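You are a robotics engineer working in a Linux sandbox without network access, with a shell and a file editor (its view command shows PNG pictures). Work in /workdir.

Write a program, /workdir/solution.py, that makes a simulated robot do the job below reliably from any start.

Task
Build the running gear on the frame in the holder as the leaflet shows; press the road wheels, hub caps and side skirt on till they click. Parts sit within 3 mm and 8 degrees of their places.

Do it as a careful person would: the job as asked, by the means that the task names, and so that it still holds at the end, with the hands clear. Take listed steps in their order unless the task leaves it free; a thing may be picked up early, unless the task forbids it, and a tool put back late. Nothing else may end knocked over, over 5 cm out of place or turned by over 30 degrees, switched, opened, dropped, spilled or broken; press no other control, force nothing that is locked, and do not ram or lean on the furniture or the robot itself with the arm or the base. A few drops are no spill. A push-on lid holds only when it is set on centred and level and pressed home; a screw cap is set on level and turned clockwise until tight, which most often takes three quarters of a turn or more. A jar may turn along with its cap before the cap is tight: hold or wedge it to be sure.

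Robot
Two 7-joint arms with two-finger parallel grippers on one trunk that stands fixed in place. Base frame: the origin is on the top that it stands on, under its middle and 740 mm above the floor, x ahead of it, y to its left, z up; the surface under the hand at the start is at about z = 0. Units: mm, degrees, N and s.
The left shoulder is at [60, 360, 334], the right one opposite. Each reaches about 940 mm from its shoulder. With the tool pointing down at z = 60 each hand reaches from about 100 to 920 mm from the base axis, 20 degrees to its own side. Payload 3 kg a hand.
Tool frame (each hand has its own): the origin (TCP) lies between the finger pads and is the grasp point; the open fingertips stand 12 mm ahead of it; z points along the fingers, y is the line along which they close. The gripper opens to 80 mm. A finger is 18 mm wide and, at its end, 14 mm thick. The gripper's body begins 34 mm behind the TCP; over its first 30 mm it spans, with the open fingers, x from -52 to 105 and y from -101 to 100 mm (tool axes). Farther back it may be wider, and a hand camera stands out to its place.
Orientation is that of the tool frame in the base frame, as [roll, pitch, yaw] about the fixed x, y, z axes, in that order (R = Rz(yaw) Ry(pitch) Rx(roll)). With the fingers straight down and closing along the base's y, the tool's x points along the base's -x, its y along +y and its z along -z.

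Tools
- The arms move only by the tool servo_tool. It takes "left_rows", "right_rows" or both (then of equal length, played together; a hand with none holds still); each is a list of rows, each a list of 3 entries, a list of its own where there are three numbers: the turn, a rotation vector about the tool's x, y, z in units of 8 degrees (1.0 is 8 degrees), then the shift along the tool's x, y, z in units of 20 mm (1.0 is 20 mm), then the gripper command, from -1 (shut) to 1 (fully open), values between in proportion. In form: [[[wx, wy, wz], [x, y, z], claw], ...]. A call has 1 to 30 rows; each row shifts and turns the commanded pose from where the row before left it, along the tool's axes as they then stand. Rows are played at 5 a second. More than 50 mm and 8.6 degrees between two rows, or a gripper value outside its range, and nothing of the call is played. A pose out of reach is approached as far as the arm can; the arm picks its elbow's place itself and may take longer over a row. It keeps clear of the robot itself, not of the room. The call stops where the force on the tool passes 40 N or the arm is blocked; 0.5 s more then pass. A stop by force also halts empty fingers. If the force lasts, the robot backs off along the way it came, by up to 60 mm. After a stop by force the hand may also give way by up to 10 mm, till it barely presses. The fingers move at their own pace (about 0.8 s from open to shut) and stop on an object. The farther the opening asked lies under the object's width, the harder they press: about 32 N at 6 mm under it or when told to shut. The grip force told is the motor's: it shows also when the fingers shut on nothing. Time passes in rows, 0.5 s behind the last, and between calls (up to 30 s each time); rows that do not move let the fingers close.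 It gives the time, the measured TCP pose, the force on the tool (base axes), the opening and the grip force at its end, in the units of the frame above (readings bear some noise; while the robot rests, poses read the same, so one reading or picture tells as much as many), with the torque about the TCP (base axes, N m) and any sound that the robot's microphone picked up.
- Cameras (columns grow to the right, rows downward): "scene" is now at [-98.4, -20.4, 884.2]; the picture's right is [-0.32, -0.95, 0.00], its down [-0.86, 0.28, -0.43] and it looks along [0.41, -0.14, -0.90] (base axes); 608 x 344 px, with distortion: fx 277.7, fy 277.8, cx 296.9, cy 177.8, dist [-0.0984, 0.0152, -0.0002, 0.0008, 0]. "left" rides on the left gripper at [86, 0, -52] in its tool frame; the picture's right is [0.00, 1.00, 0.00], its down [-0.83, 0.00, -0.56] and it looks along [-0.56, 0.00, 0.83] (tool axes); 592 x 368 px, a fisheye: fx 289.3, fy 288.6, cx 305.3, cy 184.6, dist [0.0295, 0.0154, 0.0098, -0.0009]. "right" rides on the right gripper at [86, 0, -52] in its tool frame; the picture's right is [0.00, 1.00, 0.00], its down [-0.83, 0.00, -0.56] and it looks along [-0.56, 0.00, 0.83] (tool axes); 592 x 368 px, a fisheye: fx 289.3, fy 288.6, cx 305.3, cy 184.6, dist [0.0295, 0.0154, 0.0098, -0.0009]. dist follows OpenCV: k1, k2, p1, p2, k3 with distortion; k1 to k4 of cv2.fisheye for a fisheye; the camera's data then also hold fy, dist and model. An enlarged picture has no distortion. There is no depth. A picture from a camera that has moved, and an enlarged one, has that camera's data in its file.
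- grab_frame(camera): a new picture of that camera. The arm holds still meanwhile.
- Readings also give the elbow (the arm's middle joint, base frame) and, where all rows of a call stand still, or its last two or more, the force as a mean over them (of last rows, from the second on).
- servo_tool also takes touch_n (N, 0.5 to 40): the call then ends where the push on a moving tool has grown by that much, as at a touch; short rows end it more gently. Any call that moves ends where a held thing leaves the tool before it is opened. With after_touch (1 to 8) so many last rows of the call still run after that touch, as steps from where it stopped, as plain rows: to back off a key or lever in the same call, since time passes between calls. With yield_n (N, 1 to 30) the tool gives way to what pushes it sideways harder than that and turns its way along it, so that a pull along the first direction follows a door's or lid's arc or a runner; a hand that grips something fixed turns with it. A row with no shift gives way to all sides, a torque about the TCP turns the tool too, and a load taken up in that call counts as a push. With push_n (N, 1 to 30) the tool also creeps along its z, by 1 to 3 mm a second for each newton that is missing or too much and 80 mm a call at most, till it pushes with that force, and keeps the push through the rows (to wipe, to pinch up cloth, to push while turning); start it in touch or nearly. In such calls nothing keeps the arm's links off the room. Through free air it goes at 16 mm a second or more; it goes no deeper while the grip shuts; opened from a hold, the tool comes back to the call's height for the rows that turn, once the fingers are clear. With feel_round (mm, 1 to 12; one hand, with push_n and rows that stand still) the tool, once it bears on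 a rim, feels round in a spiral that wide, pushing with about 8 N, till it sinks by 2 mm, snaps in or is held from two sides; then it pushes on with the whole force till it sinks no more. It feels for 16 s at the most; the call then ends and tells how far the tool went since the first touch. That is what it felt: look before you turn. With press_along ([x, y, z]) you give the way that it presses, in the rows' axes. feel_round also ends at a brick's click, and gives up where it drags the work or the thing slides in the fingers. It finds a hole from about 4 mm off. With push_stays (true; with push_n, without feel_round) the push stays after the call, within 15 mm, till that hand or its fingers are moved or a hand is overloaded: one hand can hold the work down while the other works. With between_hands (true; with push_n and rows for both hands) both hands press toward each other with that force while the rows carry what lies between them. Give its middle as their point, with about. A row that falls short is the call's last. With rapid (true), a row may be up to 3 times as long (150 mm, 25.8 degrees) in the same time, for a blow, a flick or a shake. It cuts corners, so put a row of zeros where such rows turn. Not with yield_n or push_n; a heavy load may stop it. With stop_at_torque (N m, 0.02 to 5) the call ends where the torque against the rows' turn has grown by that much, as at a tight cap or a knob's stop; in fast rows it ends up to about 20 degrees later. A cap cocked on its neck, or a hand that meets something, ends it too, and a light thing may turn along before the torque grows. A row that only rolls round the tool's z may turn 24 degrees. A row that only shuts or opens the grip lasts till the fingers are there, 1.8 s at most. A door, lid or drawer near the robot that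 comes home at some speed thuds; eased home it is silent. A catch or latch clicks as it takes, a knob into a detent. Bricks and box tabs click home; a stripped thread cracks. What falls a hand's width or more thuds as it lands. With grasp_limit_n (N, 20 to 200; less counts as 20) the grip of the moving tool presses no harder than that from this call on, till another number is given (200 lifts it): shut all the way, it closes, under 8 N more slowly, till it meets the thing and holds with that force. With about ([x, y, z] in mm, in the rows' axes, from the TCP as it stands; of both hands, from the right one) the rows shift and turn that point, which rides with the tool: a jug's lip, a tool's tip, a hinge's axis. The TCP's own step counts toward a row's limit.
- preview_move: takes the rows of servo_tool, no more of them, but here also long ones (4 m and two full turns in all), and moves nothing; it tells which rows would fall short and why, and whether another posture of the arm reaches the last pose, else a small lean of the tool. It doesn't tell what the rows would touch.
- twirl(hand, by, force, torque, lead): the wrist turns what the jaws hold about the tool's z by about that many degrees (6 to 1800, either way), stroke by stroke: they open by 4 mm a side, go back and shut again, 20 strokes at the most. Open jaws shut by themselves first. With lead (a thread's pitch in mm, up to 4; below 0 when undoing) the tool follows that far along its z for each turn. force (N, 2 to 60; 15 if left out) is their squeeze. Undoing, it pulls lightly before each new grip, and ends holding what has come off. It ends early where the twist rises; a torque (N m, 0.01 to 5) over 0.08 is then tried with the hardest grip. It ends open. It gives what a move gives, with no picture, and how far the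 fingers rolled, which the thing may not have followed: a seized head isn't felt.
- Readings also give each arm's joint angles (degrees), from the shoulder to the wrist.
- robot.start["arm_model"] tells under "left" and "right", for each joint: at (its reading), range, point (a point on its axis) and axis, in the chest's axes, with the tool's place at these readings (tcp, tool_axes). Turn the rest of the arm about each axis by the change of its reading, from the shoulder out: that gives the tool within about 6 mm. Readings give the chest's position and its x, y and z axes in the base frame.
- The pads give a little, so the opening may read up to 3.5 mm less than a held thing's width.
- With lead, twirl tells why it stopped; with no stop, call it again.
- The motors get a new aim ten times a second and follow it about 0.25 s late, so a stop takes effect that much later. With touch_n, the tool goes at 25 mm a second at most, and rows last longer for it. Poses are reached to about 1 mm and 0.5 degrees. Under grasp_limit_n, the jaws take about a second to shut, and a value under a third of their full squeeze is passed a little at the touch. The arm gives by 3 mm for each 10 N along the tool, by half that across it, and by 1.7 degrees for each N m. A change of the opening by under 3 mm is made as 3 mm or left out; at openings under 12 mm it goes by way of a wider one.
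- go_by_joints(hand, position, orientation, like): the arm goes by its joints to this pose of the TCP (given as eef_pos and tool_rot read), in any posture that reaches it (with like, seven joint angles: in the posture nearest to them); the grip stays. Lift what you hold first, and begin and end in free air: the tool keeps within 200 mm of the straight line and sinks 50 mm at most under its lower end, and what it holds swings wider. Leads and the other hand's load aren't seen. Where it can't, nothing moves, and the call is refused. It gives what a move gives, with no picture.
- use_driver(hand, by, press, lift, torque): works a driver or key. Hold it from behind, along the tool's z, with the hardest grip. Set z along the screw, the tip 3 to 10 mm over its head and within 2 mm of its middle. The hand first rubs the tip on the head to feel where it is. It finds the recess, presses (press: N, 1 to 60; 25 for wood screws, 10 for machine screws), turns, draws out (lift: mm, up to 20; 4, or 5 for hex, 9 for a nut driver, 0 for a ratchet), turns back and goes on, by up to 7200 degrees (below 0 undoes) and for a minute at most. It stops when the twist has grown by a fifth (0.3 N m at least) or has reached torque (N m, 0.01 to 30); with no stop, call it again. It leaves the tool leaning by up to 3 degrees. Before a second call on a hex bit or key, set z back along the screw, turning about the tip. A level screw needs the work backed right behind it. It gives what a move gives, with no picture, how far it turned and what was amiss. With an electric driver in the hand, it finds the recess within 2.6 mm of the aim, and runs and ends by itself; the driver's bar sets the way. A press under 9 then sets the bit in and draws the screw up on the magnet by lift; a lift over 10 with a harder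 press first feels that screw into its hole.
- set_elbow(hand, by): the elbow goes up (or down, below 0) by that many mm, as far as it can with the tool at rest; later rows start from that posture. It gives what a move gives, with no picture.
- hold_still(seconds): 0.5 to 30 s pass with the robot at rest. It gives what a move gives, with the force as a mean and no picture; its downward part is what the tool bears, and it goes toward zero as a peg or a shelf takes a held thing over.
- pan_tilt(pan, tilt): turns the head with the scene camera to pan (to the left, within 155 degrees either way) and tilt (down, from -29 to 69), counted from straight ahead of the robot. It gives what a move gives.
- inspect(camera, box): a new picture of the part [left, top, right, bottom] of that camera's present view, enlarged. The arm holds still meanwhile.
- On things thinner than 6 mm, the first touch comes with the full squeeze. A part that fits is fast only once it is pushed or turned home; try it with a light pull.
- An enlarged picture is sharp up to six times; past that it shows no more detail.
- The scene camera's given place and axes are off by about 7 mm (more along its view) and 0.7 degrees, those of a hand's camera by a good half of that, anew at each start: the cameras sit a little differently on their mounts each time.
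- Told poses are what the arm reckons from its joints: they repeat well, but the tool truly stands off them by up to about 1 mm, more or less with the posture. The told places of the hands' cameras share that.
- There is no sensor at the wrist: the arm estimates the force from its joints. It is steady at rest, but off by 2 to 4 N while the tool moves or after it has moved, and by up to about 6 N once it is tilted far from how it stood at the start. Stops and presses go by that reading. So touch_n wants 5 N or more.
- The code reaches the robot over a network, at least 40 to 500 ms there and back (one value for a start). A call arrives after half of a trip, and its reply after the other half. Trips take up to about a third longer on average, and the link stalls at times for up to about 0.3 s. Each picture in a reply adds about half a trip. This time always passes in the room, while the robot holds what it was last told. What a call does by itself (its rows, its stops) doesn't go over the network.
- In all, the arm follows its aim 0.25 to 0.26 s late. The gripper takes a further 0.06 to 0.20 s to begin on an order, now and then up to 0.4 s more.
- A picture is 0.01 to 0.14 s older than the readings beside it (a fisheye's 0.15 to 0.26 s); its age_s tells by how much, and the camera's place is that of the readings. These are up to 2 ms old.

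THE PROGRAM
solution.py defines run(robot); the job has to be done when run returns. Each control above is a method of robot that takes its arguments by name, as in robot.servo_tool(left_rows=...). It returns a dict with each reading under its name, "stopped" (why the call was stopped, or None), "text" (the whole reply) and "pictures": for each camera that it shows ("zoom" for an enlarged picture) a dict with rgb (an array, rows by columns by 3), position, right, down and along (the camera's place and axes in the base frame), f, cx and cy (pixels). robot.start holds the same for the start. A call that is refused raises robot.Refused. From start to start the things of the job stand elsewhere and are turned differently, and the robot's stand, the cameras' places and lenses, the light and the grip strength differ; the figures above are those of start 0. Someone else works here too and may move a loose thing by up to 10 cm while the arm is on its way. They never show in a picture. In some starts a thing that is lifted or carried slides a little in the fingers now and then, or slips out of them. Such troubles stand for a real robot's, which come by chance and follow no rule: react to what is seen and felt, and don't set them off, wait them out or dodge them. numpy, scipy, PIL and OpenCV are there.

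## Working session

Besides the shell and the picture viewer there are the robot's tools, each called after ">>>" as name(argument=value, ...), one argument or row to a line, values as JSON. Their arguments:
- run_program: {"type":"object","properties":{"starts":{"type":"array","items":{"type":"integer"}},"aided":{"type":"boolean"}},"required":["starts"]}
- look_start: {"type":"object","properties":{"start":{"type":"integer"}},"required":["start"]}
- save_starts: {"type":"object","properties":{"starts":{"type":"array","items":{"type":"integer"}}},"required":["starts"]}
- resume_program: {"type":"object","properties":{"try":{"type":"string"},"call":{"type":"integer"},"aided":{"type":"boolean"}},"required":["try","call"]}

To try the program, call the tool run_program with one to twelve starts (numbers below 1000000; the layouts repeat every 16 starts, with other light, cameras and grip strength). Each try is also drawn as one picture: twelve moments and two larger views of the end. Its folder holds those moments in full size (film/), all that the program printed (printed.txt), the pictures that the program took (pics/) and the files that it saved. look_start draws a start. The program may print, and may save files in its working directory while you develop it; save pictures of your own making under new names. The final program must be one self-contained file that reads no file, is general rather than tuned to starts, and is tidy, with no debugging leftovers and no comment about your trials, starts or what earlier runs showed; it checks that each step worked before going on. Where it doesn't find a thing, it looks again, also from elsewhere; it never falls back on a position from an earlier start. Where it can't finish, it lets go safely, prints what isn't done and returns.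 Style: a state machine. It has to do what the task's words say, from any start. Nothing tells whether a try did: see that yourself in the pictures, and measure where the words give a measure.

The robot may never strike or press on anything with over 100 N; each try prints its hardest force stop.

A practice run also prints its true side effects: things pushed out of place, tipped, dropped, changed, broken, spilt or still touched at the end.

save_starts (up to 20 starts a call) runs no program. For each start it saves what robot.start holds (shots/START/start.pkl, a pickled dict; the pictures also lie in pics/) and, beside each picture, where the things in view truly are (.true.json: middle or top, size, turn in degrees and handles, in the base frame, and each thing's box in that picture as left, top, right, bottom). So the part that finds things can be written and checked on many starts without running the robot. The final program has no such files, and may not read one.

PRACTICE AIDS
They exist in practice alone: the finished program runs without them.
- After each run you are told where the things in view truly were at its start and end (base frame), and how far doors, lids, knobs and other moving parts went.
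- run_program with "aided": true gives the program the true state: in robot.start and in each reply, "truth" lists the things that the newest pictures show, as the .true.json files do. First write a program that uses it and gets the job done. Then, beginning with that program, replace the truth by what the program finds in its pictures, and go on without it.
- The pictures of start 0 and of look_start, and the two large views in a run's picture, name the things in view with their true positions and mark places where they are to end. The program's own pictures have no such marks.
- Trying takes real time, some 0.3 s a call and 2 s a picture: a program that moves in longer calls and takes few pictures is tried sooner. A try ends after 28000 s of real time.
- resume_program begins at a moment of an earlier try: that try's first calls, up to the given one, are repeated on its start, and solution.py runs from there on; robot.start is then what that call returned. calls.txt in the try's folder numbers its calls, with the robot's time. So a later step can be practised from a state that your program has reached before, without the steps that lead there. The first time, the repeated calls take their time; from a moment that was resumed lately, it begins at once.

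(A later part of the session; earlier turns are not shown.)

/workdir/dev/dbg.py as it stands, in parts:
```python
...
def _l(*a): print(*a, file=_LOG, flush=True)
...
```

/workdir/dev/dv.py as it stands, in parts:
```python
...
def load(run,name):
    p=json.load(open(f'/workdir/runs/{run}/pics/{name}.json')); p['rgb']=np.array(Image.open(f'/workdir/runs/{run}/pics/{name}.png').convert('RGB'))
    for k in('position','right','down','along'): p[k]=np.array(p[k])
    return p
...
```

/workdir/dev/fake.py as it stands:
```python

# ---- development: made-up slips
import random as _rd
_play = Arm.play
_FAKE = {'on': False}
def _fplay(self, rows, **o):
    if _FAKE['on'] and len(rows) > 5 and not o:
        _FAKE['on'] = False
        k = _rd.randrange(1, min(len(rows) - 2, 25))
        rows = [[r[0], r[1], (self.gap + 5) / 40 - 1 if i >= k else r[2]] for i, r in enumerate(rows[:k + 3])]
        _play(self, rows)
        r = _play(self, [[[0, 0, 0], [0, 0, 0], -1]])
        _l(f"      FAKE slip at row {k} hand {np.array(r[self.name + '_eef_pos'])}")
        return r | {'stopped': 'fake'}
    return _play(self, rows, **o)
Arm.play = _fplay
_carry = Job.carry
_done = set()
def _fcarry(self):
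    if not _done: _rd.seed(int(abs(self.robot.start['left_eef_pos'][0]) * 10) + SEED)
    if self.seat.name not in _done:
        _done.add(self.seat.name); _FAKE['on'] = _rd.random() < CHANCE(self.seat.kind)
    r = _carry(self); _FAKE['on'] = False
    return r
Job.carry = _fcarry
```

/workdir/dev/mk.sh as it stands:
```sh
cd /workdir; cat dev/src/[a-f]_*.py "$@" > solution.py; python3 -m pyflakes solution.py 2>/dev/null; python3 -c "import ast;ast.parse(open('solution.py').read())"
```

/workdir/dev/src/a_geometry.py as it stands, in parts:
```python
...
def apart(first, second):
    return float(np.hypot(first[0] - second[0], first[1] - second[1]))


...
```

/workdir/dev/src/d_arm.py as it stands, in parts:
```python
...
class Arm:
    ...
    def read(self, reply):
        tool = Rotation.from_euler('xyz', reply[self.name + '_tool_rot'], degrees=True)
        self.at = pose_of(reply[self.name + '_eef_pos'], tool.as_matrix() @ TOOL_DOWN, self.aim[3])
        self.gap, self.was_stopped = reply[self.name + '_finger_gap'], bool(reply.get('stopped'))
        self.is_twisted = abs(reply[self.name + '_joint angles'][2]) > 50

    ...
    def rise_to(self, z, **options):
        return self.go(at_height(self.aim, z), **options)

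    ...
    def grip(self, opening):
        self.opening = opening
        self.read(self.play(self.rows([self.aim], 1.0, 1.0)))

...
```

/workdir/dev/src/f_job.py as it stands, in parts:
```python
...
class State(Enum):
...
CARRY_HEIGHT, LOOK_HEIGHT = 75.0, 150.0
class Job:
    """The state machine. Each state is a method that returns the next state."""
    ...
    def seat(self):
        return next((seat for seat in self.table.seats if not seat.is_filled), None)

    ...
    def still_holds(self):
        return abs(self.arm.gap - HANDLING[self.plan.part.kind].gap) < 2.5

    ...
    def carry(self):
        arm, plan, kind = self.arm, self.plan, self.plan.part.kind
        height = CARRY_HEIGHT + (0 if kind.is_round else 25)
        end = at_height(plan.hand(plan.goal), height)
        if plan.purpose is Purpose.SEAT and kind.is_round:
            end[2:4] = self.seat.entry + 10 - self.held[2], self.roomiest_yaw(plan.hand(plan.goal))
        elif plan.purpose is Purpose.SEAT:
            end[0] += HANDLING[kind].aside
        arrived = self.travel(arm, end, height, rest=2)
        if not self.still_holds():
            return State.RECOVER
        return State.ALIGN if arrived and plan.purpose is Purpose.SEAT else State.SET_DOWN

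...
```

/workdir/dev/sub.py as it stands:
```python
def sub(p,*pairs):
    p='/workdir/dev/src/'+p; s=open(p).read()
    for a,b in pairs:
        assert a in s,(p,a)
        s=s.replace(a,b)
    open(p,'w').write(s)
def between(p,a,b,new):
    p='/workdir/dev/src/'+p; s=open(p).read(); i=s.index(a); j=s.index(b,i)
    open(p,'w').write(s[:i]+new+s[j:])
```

View /workdir/pics/a.png

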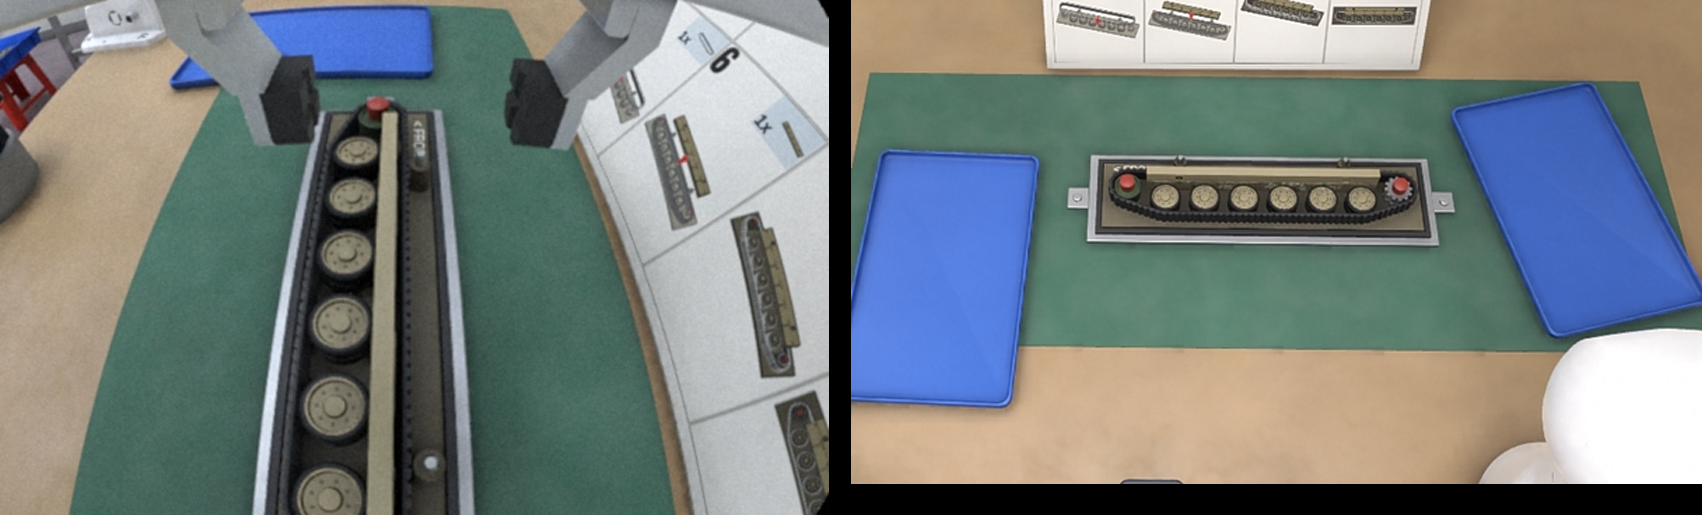

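```bash
cd /workdir/dev; python3 - <<'E'
exec(open('sub.py').read())
sub('f_job.py',("CARRY_HEIGHT + (0 if kind.is_round else 25)","CARRY_HEIGHT + (0 if kind.is_round else 8)"))
E
cat > stat.py <<'E'

# ---- development: drop every part once and leave it
SEED = 1; CHANCE = lambda kind: 1.0
_rec = Job.recover
def _frec(self):
    arm = self.arm
    if self.held is None or self.still_holds(): return _rec(self)
    self.held = None; arm.grip(70); arm.rise_to(LOOK_HEIGHT, rest=2)
    r = self.robot.grab_frame(camera=arm.name)
    name = {'road wheel': 'big road wheel', 'idler': 'smooth idler', 'sprocket': 'toothed sprocket', 'track': 'moulded track'}.get(self.seat.kind.name, self.seat.kind.name)
    T = r['truth']; T = T.get('things', T) if isinstance(T, dict) else T
    T = [t for t in T if t['name'] == name and not any(apart(t['centre'], q) < 3 for q in _SEEN) and not any(p.kind is self.seat.kind and apart(t['centre'], p.at) < 8 for p in self.table.loose)]
    t = min(T, key=lambda t: apart(t['centre'], arm.at), default=None)
    if t:
        _SEEN.append(t['centre']); _l(f"DROP {name} hand {np.round(arm.at[:2] - self.table.frame[:2])} at {np.round(np.array(t['centre']) - self.table.frame[:3])} z {t['foot_top_z']} {({k: v for k, v in t.items() if k not in ('name', 'centre', 'foot_top_z', 'box', 'size')})}")
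    else: _l(f"DROP {name} unseen")
    self.seat.is_filled = True; self.visits.clear(); self.fresh = []
    return State.CHOOSE
_SEEN = []
Job.recover = _frec
Job.inspect = lambda self: State.WITHDRAW
E
sh mk.sh dev/dbg.py dev/fake.py dev/stat.py; python3 -c "
import json;d=json.load(open('/workdir/shots/0/pics/000_scene.true.json'));print(d['things'][0])"
```

```text
{'name': 'smooth idler', 'centre': [336.0, 248.0, 14.0], 'size': [28.0, 28.0, 16.0], 'yaw': -92.0, 'tilt': 0, 'foot_top_z': [6.0, 22.0], 'box': [175, 194, 185, 203]}
```

>>> run_program(
  starts=[33,36,37,43],
  aided=true,
)

```text
start 33: the program ran to its end; ended at 350 s after 219 calls; force stops 0; side effects: none; picture: runs/024_start33/film.png
truly, at the start (base frame, mm): smooth idler middle [423.0, 333.0, 14.0], turned -87.0 degrees; toothed sprocket middle [463.0, -362.0, 14.0], turned -85.0 degrees; moulded track middle [184.0, 42.0, 9.0], turned 93.0 degrees; big road wheel middle [308.0, 254.0, 14.0], turned -87.0 degrees; big road wheel middle [388.0, 259.0, 14.0], turned -87.0 degrees; big road wheel middle [468.0, 264.0, 14.0], turned -87.0 degrees; big road wheel middle [338.0, -301.0, 14.0], turned -85.0 degrees; big road wheel middle [417.0, -294.0, 14.0], turned -85.0 degrees; big road wheel middle [497.0, -287.0, 14.0], turned -85.0 degrees; hub cap middle [343.0, 328.0, 11.0], turned -87.0 degrees; hub cap middle [384.0, -369.0, 11.0], turned -85.0 degrees; side skirt middle [501.0, 15.0, 6.0], turned 98.0 degrees; leaflet middle [650.0, 10.0, 133.0], turned -91.0 degrees; blue kitting tray middle [385.0, 295.0, 7.0], turned -87.0 degrees; track side frame middle [380.0, -10.0, 25.0], turned -90.0 degrees
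truly, at the end (base frame, mm): smooth idler middle [477.0, 291.0, 14.0], turned -157.0 degrees; toothed sprocket middle [467.0, -351.0, 14.0], turned -86.0 degrees; moulded track middle [286.0, 44.0, 17.0], turned 118.0 degrees; big road wheel middle [308.0, 254.0, 14.0], turned -87.0 degrees; big road wheel middle [359.0, 60.0, 28.0], turned 54.0 degrees; big road wheel middle [410.0, 137.0, 22.0], turned -86.0 degrees; big road wheel middle [340.0, -271.0, 14.0], turned -84.0 degrees; big road wheel middle [405.0, -210.0, 12.0], turned 102.0 degrees; big road wheel middle [492.0, -271.0, 14.0], turned -84.0 degrees; hub cap middle [364.0, 25.0, 19.0], turned 124.0 degrees; hub cap middle [384.0, -302.0, 11.0], turned -84.0 degrees; side skirt middle [462.0, 14.0, 6.0], turned 93.0 degrees; blue kitting tray middle [420.0, -330.0, 7.0], turned -85.0 degrees
The running gear is complete.

start 36: the program ran to its end; ended at 325 s after 214 calls; force stops 0; side effects: none; picture: runs/024_start36/film.png
truly, at the start (base frame, mm): smooth idler middle [317.0, 344.0, 14.0], turned -70.0 degrees; toothed sprocket middle [482.0, -399.0, 14.0], turned -96.0 degrees; moulded track middle [199.0, -12.0, 10.0], turned 113.0 degrees; big road wheel middle [230.0, 235.0, 14.0], turned -70.0 degrees; big road wheel middle [305.0, 263.0, 14.0], turned -70.0 degrees; big road wheel middle [380.0, 291.0, 14.0], turned -70.0 degrees; big road wheel middle [370.0, -316.0, 14.0], turned -96.0 degrees; big road wheel middle [450.0, -324.0, 14.0], turned -96.0 degrees; big road wheel middle [529.0, -332.0, 14.0], turned -96.0 degrees; hub cap middle [403.0, -391.0, 11.0], turned -96.0 degrees; side skirt middle [497.0, 62.0, 6.0], turned -95.0 degrees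; leaflet middle [648.0, -10.0, 133.0], turned -90.0 degrees; blue kitting tray middle [292.0, 297.0, 7.0], turned -70.0 degrees; track side frame middle [380.0, -10.0, 25.0], turned -90.0 degrees
truly, at the end (base frame, mm): smooth idler middle [372.0, 168.0, 18.0], turned -73.0 degrees; toothed sprocket middle [387.0, -165.0, 28.0], turned -159.0 degrees; moulded track middle [229.0, -26.0, 16.0], turned -139.0 degrees; big road wheel middle [283.0, 126.0, 18.0], turned 48.0 degrees; big road wheel middle [304.0, 258.0, 14.0], turned -72.0 degrees; big road wheel middle [381.0, 291.0, 14.0], turned -70.0 degrees; big road wheel middle [360.0, 22.0, 28.0], turned 136.0 degrees; big road wheel middle [397.0, -65.0, 22.0], turned -86.0 degrees; big road wheel middle [500.0, -243.0, 10.0], turned -97.0 degrees; hub cap middle [321.0, 59.0, 9.0], turned -137.0 degrees; hub cap middle [371.0, -97.0, 21.0], turned -151.0 degrees; side skirt middle [402.0, -9.0, 42.0], turned -86.0 degrees; blue kitting tray middle [446.0, -360.0, 7.0], turned -96.0 degrees
The running gear is complete.

start 37: the program ran to its end; ended at 318 s after 229 calls; force stops 0; side effects: none; picture: runs/024_start37/film.png
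truly, at the start (base frame, mm): smooth idler middle [444.0, 389.0, 14.0], turned -92.0 degrees; toothed sprocket middle [364.0, -421.0, 14.0], turned -120.0 degrees; moulded track middle [231.0, -29.0, 11.0], turned -76.0 degrees; big road wheel middle [322.0, 321.0, 14.0], turned -92.0 degrees; big road wheel middle [402.0, 318.0, 14.0], turned -92.0 degrees; big road wheel middle [482.0, 315.0, 14.0], turned -92.0 degrees; big road wheel middle [296.0, -298.0, 14.0], turned -120.0 degrees; big road wheel middle [365.0, -338.0, 14.0], turned -120.0 degrees; big road wheel middle [435.0, -379.0, 14.0], turned -120.0 degrees; hub cap middle [364.0, 392.0, 11.0], turned -92.0 degrees; hub cap middle [295.0, -381.0, 11.0], turned -120.0 degrees; side skirt middle [464.0, -3.0, 6.0], turned -84.0 degrees; leaflet middle [644.0, -6.0, 133.0], turned -91.0 degrees; track side frame middle [380.0, -10.0, 25.0], turned -90.0 degrees; blue kitting tray middle [403.0, 354.0, 7.0], turned -92.0 degrees; red tape gun middle [158.0, 704.0, 29.0], turned 10.0 degrees
truly, at the end (base frame, mm): smooth idler middle [455.0, 239.0, 16.0], turned 54.0 degrees; toothed sprocket middle [365.0, -376.0, 30.0], turned -118.0 degrees; moulded track middle [234.0, -29.0, 11.0], turned -76.0 degrees; big road wheel middle [321.0, 323.0, 14.0], turned -92.0 degrees; big road wheel middle [391.0, 221.0, 10.0], turned -92.0 degrees; big road wheel middle [495.0, 173.0, 10.0], turned -98.0 degrees; big road wheel middle [296.0, -298.0, 14.0], turned -120.0 degrees; big road wheel middle [369.0, -19.0, 29.0], turned 126.0 degrees; big road wheel middle [362.0, -374.0, 14.0], turned -121.0 degrees; hub cap middle [371.0, 307.0, 11.0], turned -92.0 degrees; hub cap middle [296.0, -383.0, 11.0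], turned -120.0 degrees; side skirt middle [468.0, -2.0, 6.0], turned -86.0 degrees; blue kitting tray middle [403.0, 354.0, 7.0], turned -92.0 degrees; blue kitting tray middle [347.0, -370.0, 7.0], turned -120.0 degrees
The running gear is complete.

start 43: the program ran to its end; ended at 301 s after 211 calls; force stops 0; side effects: none; picture: runs/024_start43/film.png
truly, at the start (base frame, mm): smooth idler middle [395.0, 376.0, 14.0], turned -85.0 degrees; toothed sprocket middle [443.0, -406.0, 14.0], turned -101.0 degrees; moulded track middle [191.0, 50.0, 10.0], turned -88.0 degrees; big road wheel middle [281.0, 294.0, 14.0], turned -85.0 degrees; big road wheel middle [361.0, 301.0, 14.0], turned -85.0 degrees; big road wheel middle [441.0, 307.0, 14.0], turned -85.0 degrees; big road wheel middle [340.0, -312.0, 14.0], turned -101.0 degrees; big road wheel middle [418.0, -327.0, 14.0], turned -101.0 degrees; big road wheel middle [497.0, -343.0, 14.0], turned -101.0 degrees; hub cap middle [315.0, 369.0, 11.0], turned -85.0 degrees; hub cap middle [365.0, -390.0, 11.0], turned -101.0 degrees; side skirt middle [488.0, -75.0, 6.0], turned -93.0 degrees; leaflet middle [639.0, 7.0, 133.0], turned -92.0 degrees; track side frame middle [380.0, -10.0, 25.0], turned -90.0 degrees; blue kitting tray middle [358.0, 336.0, 7.0], turned -85.0 degrees
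truly, at the end (base frame, mm): smooth idler middle [261.0, 228.0, 15.0], turned -29.0 degrees; toothed sprocket middle [420.0, -314.0, 14.0], turned -100.0 degrees; moulded track middle [235.0, 11.0, 18.0], turned -89.0 degrees; big road wheel middle [266.0, 27.0, 10.0], turned -82.0 degrees; big road wheel middle [364.0, 208.0, 10.0], turned -85.0 degrees; big road wheel middle [369.0, 43.0, 30.0], turned -78.0 degrees; big road wheel middle [346.0, -238.0, 10.0], turned -101.0 degrees; big road wheel middle [242.0, -63.0, 18.0], turned 177.0 degrees; big road wheel middle [494.0, -344.0, 14.0], turned -103.0 degrees; hub cap middle [383.0, -8.0, 19.0], turned 129.0 degrees; side skirt middle [470.0, -75.0, 6.0], turned -90.0 degrees; blue kitting tray middle [411.0, -363.0, 7.0], turned -101.0 degrees; blue kitting tray middle [358.0, 336.0, 7.0], turned -85.0 degrees
The running gear is complete.
```

```bash
cd /workdir; grep -h DROP runs/024_*/log.txt | sed "s/DROP //; s/big road //; s/smooth //; s/toothed //; s/moulded //; s/[{}']//g; s/\. / /g; s/\.\]/]/g; s/\.0//g; s/  */ /g; s/yaw: [-0-9]*, //" | awk '{printf "%s; ", $0} NR%2==0{print ""}'
```

```text
wheel hand [ -2 144] at [ 7 263 14] z [6, 22] tilt: 0; wheel hand [-11 60] at [ 30 146 22] z [14, 30] tilt: 0; 
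wheel hand [-11 100] at [-21 69 28] z [9, 48] tilt: 145; wheel hand [ 5 -108] at [ 25 -201 12] z [1, 22] tilt: 171; 
wheel hand [ 74 -205] at [ 112 -262 14] z [6, 22] tilt: 0; wheel hand [ -11 -100] at [ -40 -262 14] z [6, 22] tilt: 0; 
sprocket hand [ 43 -246] at [ 87 -342 14] z [6, 22] tilt: 0; idler hand [ 0 139] at [ 97 300 14] z [6, 22] tilt: 180; 
hub cap hand [ 3 -194] at [ 4 -293 11] z [6, 17] tilt: 0; hub cap hand [ -2 -95] at [-16 34 19] z [14, 25] tilt: 180; 
track hand [-77 11] at [-94 53 17] z [-1, 35] tilt: 5; side skirt hand [-15 27] at [82 23 6] z [2, 11] tilt: 0; 
wheel hand [ -3 220] at [ 1 301 14] z [6, 22] tilt: 0; wheel hand [-11 60] at [-20 32 28] z [11, 45] tilt: 148; 
wheel hand [-3 58] at [ 18 -56 22] z [14, 30] tilt: 0; wheel hand [ 89 -209] at [ 120 -233 10] z [2, 18] tilt: 0; 
wheel hand [-81 92] at [-97 136 18] z [-3, 38] tilt: 90; wheel hand [-54 148] at [-76 268 14] z [6, 22] tilt: 0; 
sprocket hand [ 0 -139] at [ 7 -155 28] z [9, 46] tilt: 90; idler hand [ 2 139] at [ -8 178 18] z [4, 32] tilt: 21; 
hub cap hand [ 5 53] at [ -9 -87 21] z [11, 31] tilt: 90; hub cap hand [-13 -97] at [-59 69 9] z [-2, 19] tilt: 90; 
track hand [-113 35] at [-151 -16 16] z [-1, 33] tilt: 3; side skirt hand [20 15] at [22 1 42] z [16, 68] tilt: 51; 
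wheel hand [-11 20] at [-11 -9 29] z [9, 49] tilt: 139; wheel hand [ -1 137] at [ 9 233 10] z [2, 18] tilt: 0; 
wheel hand [ 64 251] at [101 326 14] z [6, 22] tilt: 0; wheel hand [-47 243] at [-59 333 14] z [6, 22] tilt: 0; 
wheel hand [ 1 108] at [ 11 230 10] z [2, 18] tilt: 0; wheel hand [34 70] at [115 183 10] z [2, 18] tilt: 180; 
sprocket hand [ -7 -256] at [ -15 -366 30] z [22, 38] tilt: 0; idler hand [ 1 139] at [ 75 249 16] z [-4, 35] tilt: 90; 
hub cap hand [ -5 227] at [ -9 317 11] z [6, 17] tilt: 0; hub cap hand [ -55 -293] at [ -84 -373 11] z [6, 17] tilt: 0; 
track hand [-126 56] at [-146 -19 11] z [2, 20] tilt: 0; side skirt hand [ 19 -15] at [88 8 6] z [2, 11] tilt: 0; 
wheel hand [-13 103] at [-16 218 10] z [2, 18] tilt: 0; wheel hand [-11 60] at [-11 52 30] z [11, 49] tilt: 43; 
wheel hand [-1 16] at [-143 -53 17] z [-3, 37] tilt: 90; wheel hand [ 68 -217] at [ 114 -334 14] z [6, 22] tilt: 0; 
wheel hand [-11 -60] at [ -34 -228 10] z [2, 18] tilt: 0; wheel hand [-20 -59] at [-114 37 10] z [2, 18] tilt: 180; 
sprocket hand [ 12 -183] at [ 40 -304 14] z [6, 22] tilt: 0; idler hand [ 1 139] at [-119 238 15] z [-5, 35] tilt: 90; 
hub cap hand [ 2 139] at [ 3 2 19] z [14, 25] tilt: 180; hub cap hand [-38 163] at [-41 273 13] z [5, 21] tilt: 90; 
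track hand [-126 -56] at [-145 21 18] z [0, 36] tilt: 20; side skirt hand [ 43 -37] at [ 90 -65 6] z [2, 11] tilt: 0; 
```

```bash
cd /workdir; ls dev dev/src; ls runs | tail -30; wc -l dev/src/*; cat dev/mk.sh; cat dev/src/a_geometry.py dev/src/b_vision.py
```

```text
dev:
ba.pkl
ba.py
cal.pkl
col.py
dbg.py
dv.py
e1.py
e2.py
e20.py
e21.py
e3.py
e4.py
e5.py
e6.py
e7.py
e8.py
fake.py
lg.sh
lib0.py
m2.py
meas.py
mk.sh
mont.py
poses5.pkl
res.py
sc.pkl
sm.sh
src
stat.py
sub.py
t1.py
t10.py
t11.py
t12.py
t13.py
t14.py
t15.py
t16.py
t17.py
t18.py
t19.py
t2.py
t20.py
t21.py
t22.py
t23.py
t24.py
t3.py
t4.py
t5.py
t6.py
t7.py
t8.py
t9.py
tri.py

dev/src:
a_geometry.py
b_vision.py
c_parts.py
d_arm.py
e_table.py
f_job.py
019_start33
019_start34
019_start35
019_start36
019_start38
019_start39
019_start40
019_start42
020_start34
021_start32
021_start34
021_start36
021_start37
021_start40
021_start41
021_start42
021_start43
022_start42
023_start32
023_start35
023_start37
023_start42
023_start44
023_start45
023_start46
023_start47
024_start33
024_start36
024_start37
024_start43
  111 dev/src/a_geometry.py
  205 dev/src/b_vision.py
  193 dev/src/c_parts.py
  151 dev/src/d_arm.py
  355 dev/src/e_table.py
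  468 dev/src/f_job.py
 1483 total
cd /workdir; cat dev/src/[a-f]_*.py "$@" > solution.py; python3 -m pyflakes solution.py 2>/dev/null; python3 -c "import ast;ast.parse(open('solution.py').read())"
"""Builds the running gear of a model tank on the side frame in its holder.

The order is the leaflet's: road wheels, idler and sprocket, hub caps, track, side skirt.
Units are mm, degrees and N. A pose is (x, y, z, yaw, pitch, roll) in the base frame.
A part's origin is the middle of its underside. The frame's origin lies on the table under
its middle, with y toward its front and x toward its posts.
"""
from collections import Counter
from dataclasses import dataclass, replace
from enum import Enum, auto
from itertools import product

import cv2
import numpy as np
from scipy.spatial.transform import Rotation


# ------------------------------------------------------------------ geometry

def pose(x=0.0, y=0.0, z=0.0, yaw=0.0, pitch=0.0, roll=0.0):
    return np.array([x, y, z, yaw, pitch, roll], float)


def rotation(at):
    return Rotation.from_euler('ZYX', at[3:], degrees=True).as_matrix()


def wrapped(angle, period=360.0):
    return (angle + period / 2) % period - period / 2


def pose_of(position, matrix, near_yaw):
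    yaw, pitch, roll = Rotation.from_matrix(matrix).as_euler('ZYX', degrees=True)
    return pose(*position, near_yaw + wrapped(yaw - near_yaw), pitch, roll)


def to_base(at, points):
    return np.asarray(points, float) @ rotation(at).T + at[:3]


def to_local(at, points):
    return (np.asarray(points, float) - at[:3]) @ rotation(at)


def composed(first, second):
    """The base pose of what stands at `second` as seen from `first`."""
    matrix = rotation(first) @ rotation(second)
    return pose_of(to_base(first, second[:3]), matrix, first[3] + second[3])


def inverted(at):
    return pose_of(to_local(at, np.zeros(3)), rotation(at).T, -at[3])


def at_height(at, z):
    return pose(at[0], at[1], z, *at[3:])


def apart(first, second):
    return float(np.hypot(first[0] - second[0], first[1] - second[1]))


# A contour is an array of rows (x, y, nx, ny): points with their outward normals.

def circle(radius, centre=(0, 0), count=48, between=(0, 360)):
    angles = np.radians(between[0] + (np.arange(count) + 0.5) / count * (between[1] - between[0]))
    normals = np.column_stack([np.cos(angles), np.sin(angles)])
    return np.hstack([centre + radius * normals, normals])


def segment(start, end, spacing):
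    """A straight side; its outside lies to the right of the way from start to end."""
    start, way = np.asarray(start, float), np.subtract(end, start)
    length = np.hypot(*way)
    count = max(2, round(length / spacing))
    points = start + (np.arange(count)[:, None] + 0.5) / count * way
    return np.hstack([points, np.tile([way[1] / length, -way[0] / length], (count, 1))])


def rectangle(half_x, half_y, spacing):
    corners = [(half_x, -half_y), (half_x, half_y), (-half_x, half_y), (-half_x, -half_y)]
    return np.vstack([segment(corners[i - 1], corners[i], spacing) for i in range(4)])


def belt(pulleys, spacing):
    """The taut loop round circles (x, y, radius) that are listed anticlockwise."""
    headings = []
    for (x0, y0, r0), (x1, y1, r1) in zip(pulleys, pulleys[1:] + pulleys[:1]):
        spread = np.arccos((r0 - r1) / np.hypot(x1 - x0, y1 - y0))
        headings.append(np.arctan2(y1 - y0, x1 - x0) - spread)
    pieces = []
    for i, (x, y, radius) in enumerate(pulleys):
        wrap = (headings[i] - headings[i - 1]) % (2 * np.pi)
        between = np.degrees([headings[i - 1], headings[i - 1] + wrap])
        pieces.append(circle(radius, (x, y), max(1, round(2 * wrap * radius / spacing)), between))
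        normal = np.array([np.cos(headings[i]), np.sin(headings[i])])
        x1, y1, r1 = pulleys[(i + 1) % len(pulleys)]
        pieces.append(segment((x, y) + radius * normal, (x1, y1) + r1 * normal, spacing))
    return np.vstack(pieces)


def hollow(contour):
    return contour * [1, 1, -1, -1]


def grown(contour, by):
    return np.hstack([contour[:, :2] + by * contour[:, 2:], contour[:, 2:]])


def raised(contour, z):
    return np.column_stack([contour[:, :2], np.broadcast_to(z, len(contour))])


# ------------------------------------------------------------------ pictures

# Shades are pairs (log R/G, log B/G): a middle and a width, with the plate balanced to PLATE_SHADE.
PLATE_SHADE = np.array([0.05, -0.15])
SHADES = {
    'tan': ((0.06, -0.24), 0.10),
    'olive': ((-0.19, -0.29), 0.14),
    'steel': ((-0.03, 0.05), 0.14),
    'blue': ((-0.40, 0.62), 0.25),
    'red': ((0.55, 0.10), (0.25, 0.8)),
}
DEEPEST_SHADE = (0.55, 0.62)


class View:
    """A picture with its camera, corrected by that camera's mount error and colour cast."""

    def __init__(self, picture, mount=np.zeros(6), cast=np.zeros(2)):
        self.picture, self.cast, self.channels = picture, cast, {}
        self.colour = cv2.GaussianBlur(picture['rgb'].astype(np.float32), (0, 0), 0.6)
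        self.size = np.array(self.colour.shape[1::-1])
        self.focal = np.array([picture['f'], picture.get('fy', picture['f'])])
        self.centre = np.array([picture['cx'], picture['cy']])
        self.remount(mount)

    def remount(self, mount):
        axes = np.array([self.picture[name] for name in ('right', 'down', 'along')], float)
        self.origin = self.picture['position'] + mount[:3] @ axes
        self.axes = rotation(mount) @ axes

    def project(self, points):
        """Pixels of base points; those behind the lens land far outside the picture."""
        x, y, z = np.moveaxis((points - self.origin) @ self.axes.T, -1, 0)
        lens = self.picture.get('dist')
        if self.picture.get('model') == 'fisheye':
            radius = np.hypot(x, y) + 1e-9
            angle = np.minimum(np.arctan2(radius, z), 1.5)
            gain = angle * np.polyval([*lens[::-1], 1], angle ** 2) / radius
            u, v = x * gain, y * gain
        else:
            u, v = x / np.maximum(z, 1e-3), y / np.maximum(z, 1e-3)
            if lens is not None:
                k1, k2, p1, p2, k3 = lens
                square = np.minimum(u * u + v * v, 3.0)
                gain = np.polyval([k3, k2, k1, 1], square)
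                u, v = (u * gain + 2 * p1 * u * v + p2 * (square + 2 * u * u),
                        v * gain + 2 * p2 * u * v + p1 * (square + 2 * v * v))
        return np.stack([u, v], -1) * self.focal + self.centre

    def shows(self, pixels, margin=4):
        return ((pixels > margin) & (pixels < self.size - 1 - margin)).all(-1)

    def shade(self):
        logs = np.log(cv2.GaussianBlur(self.colour, (0, 0), 0.8) + 6)
        return logs[..., [0, 2]] - logs[..., [1]] - self.cast.astype(np.float32)

    def channel(self, name):
        """An image that drops by about 1 where one leaves a region of that name."""
        if name not in self.channels:
            if name in SHADES:
                middle, width = SHADES[name]
                offset = (np.minimum(self.shade(), DEEPEST_SHADE) - middle) / width
                image = np.exp(-0.5 * (offset ** 2).sum(-1))
            else:
                image = np.log(self.colour.mean(-1) + 6) / (0.35 if name == 'light' else -0.35)
            self.channels[name] = image.astype(np.float32)
        return self.channels[name]

    @staticmethod
    def sample(image, pixels):
        pixels = np.clip(pixels, -1e4, 1e4).astype(np.float32)
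        return cv2.remap(image, pixels, None, cv2.INTER_LINEAR, borderMode=cv2.BORDER_REPLICATE)

    def plan(self, name, area, z, step):
        """A channel as seen from straight above over area (x0, x1, y0, y1) at height z."""
        x, y = np.meshgrid(np.arange(*area[:2], step), np.arange(*area[2:], step), indexing='ij')
        pixels = self.project(np.stack([x, y, np.full(x.shape, z)], -1))
        return self.sample(self.channel(name), pixels), self.shows(pixels), np.stack([x, y], -1)


@dataclass
class Edge:
    """A level contour of a part, swept along a convex profile of (outward, height) corners.

    A crease lies between a top and a wall, and shows only where the wall faces the eye.
    """
    channel: str
    contour: np.ndarray
    profile: tuple
    is_crease: bool = False

    def seen_from(self, eye):
        """The points of the contour's silhouette in the part's frame, and which of them show."""
        out, z = np.array(self.profile, float).T
        toward = ((eye[:2] - self.contour[:, :2]) * self.contour[:, 2:]).sum(1)
        corner = np.argmax((out - toward[:, None]) / np.maximum(eye[2] - z, 1), axis=1)
        shown = (toward > 0.2 * eye[2]) | (not self.is_crease)
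        return raised(grown(self.contour, out[corner, None]), z[corner]), shown


class Tracing:
    """Where a picture shows one edge of a part that is taken to stand at a given pose."""

    def __init__(self, view, edge, at):
        points, shown = edge.seen_from(to_local(at, view.origin))
        shown &= view.shows(view.project(to_base(at, points)))
        self.view, self.channel, self.points = view, edge.channel, points[shown]
        outward = raised(edge.contour[shown, 2:], 0.0)
        pixels = self.pixels(at)
        across = view.project(to_base(at, self.points + 0.1 * outward)) - pixels
        along = view.project(to_base(at, self.points + 0.1 * np.cross(outward, [0, 0, 1]))) - pixels
        self.along = along / np.linalg.norm(along, axis=1, keepdims=True)
        normals = self.along[:, ::-1] * [1, -1]
        self.normals = normals * np.sign((normals * across).sum(1, keepdims=True))
        self.scale = view.focal[0] / np.linalg.norm(to_base(at, self.points) - view.origin, axis=1)

    def pixels(self, at):
        return self.view.project(to_base(at, self.points))

    def contrast(self, pixels, span):
        """How much the channel drops across the edge at each of the pixels, from 0 to 1."""
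        image, step = self.view.channel(self.channel), (self.normals * span[:, None])[:, None]
        drop = self.view.sample(image, pixels - step) - self.view.sample(image, pixels + step)
        return np.clip(drop, 0, 1)

    def follow(self, at, reach):
        """Finds the sharpest fitting edge within reach (mm) of each point."""
        start, limit = self.pixels(at), np.maximum(reach * self.scale, 1.6)
        offsets = np.arange(-np.ceil(limit.max()) - 1.5, np.ceil(limit.max()) + 1.6, 0.5)
        line = start[:, None] + offsets[:, None] * self.normals[:, None]
        colours = sum(self.view.sample(self.view.colour, line + side * self.along[:, None])
                      for side in (-1, 0, 1))
        slope = np.linalg.norm(colours[:, 2:] - colours[:, :-2], axis=-1)
        before, here, after = slope[:, :-2], slope[:, 1:-1], slope[:, 2:]
        offsets, line = offsets[2:-2], line[:, 2:-2]
        contrast = self.contrast(line, np.clip(0.3 * self.scale, 1.7, 3.0))
        nearness = np.clip(1.5 - np.abs(offsets) / limit[:, None], 0, 1)
        worth = (here >= before) & (here > after) & (nearness > 0.5)
        worth = worth * contrast * nearness * np.sqrt(here)
        best = np.arange(len(start)), worth.argmax(1)
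        bend = np.minimum(before - 2 * here + after, -1e-6)[best]
        offset = offsets[best[1]] + 0.25 * np.clip((before - after)[best] / bend, -1, 1)
        self.targets = start + offset[:, None] * self.normals
        self.trust = (worth[best] > 0) * np.clip(4 * contrast[best] - 0.6, 0, 1)
        return self

    def misfit(self, at):
        """The distance of each point from its edge, in units of the expected error."""
        miss = ((self.pixels(at) - self.targets) * self.normals).sum(1)
        return miss / np.hypot(0.35, 0.12 * self.scale)


def tracings(view, edges, at):
    every = (Tracing(view, edge, at) for edge in edges)
    return [tracing for tracing in every if len(tracing.points)]


def best_shift(view, edges, at, span):
    """The pose within span (mm) of `at`, at its height and turn, where the edges fit best."""
    ticks, step = np.linspace(-span, span, 21, retstep=True)
    shifts = np.stack(np.meshgrid(ticks, ticks, [0.0]), -1).reshape(-1, 3)
    score = -1e-3 * np.linalg.norm(shifts, axis=1)
    for tracing in tracings(view, edges, at):
        pixels = view.project(to_base(at, tracing.points)[:, None] + shifts)
        score += tracing.contrast(pixels, np.maximum(0.7 * step * tracing.scale, 1.5)).sum(0)
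    return at + pose(*shifts[np.argmax(score)])


def adjust(views, edges, prior, spread, span, reaches, arrange=lambda values: values):
    """Fits values, which `arrange` turns into a pose, so that the edges meet the pictures.

    Each picture is first searched within span (mm); then the edges are followed within each
    of the reaches in turn. Values with a spread of 0 stay at their prior. Returns the values,
    the share of the points in view that lie on an edge, and the share that is in view.
    """
    values, free = np.array(prior, float), np.flatnonzero(spread)
    weight = 1 / np.square(np.asarray(spread, float)[free])
    for reach in reaches:
        at, traced = arrange(values), []
        for view in views:
            start = best_shift(view, edges, at, span) if span else at
            traced += [tracing.follow(start, reach) for tracing in tracings(view, edges, start)]
        if not traced:
            return values, 0.0, 0.0

        def misfits(trial):
            trial_at = arrange(trial)
            return np.concatenate([tracing.misfit(trial_at) for tracing in traced])

        misfit, trust = misfits(values), np.concatenate([tracing.trust for tracing in traced])
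        nudges = 0.01 * np.eye(len(values))[free]
        slopes = np.column_stack([(misfits(values + nudge) - misfit) / 0.01 for nudge in nudges])
        change = np.zeros(len(free))
        for tolerance in np.geomspace(5 * (reach + span), 2.5, 8):
            say = trust / (1 + ((misfit + slopes @ change) / tolerance) ** 2) ** 2
            weighted = slopes.T * say * min(1, 30 / len(say))
            pull = weighted @ misfit + weight * (values - prior)[free]
            change = -np.linalg.solve(weighted @ slopes + np.diag(weight), pull)
        values[free] += change
        span = 0
    arrange(values)
    support = np.mean(trust * (np.abs(misfit + slopes @ change) < 2.5))
    return values, support, len(trust) / len(views) / sum(len(edge.contour) for edge in edges)
```

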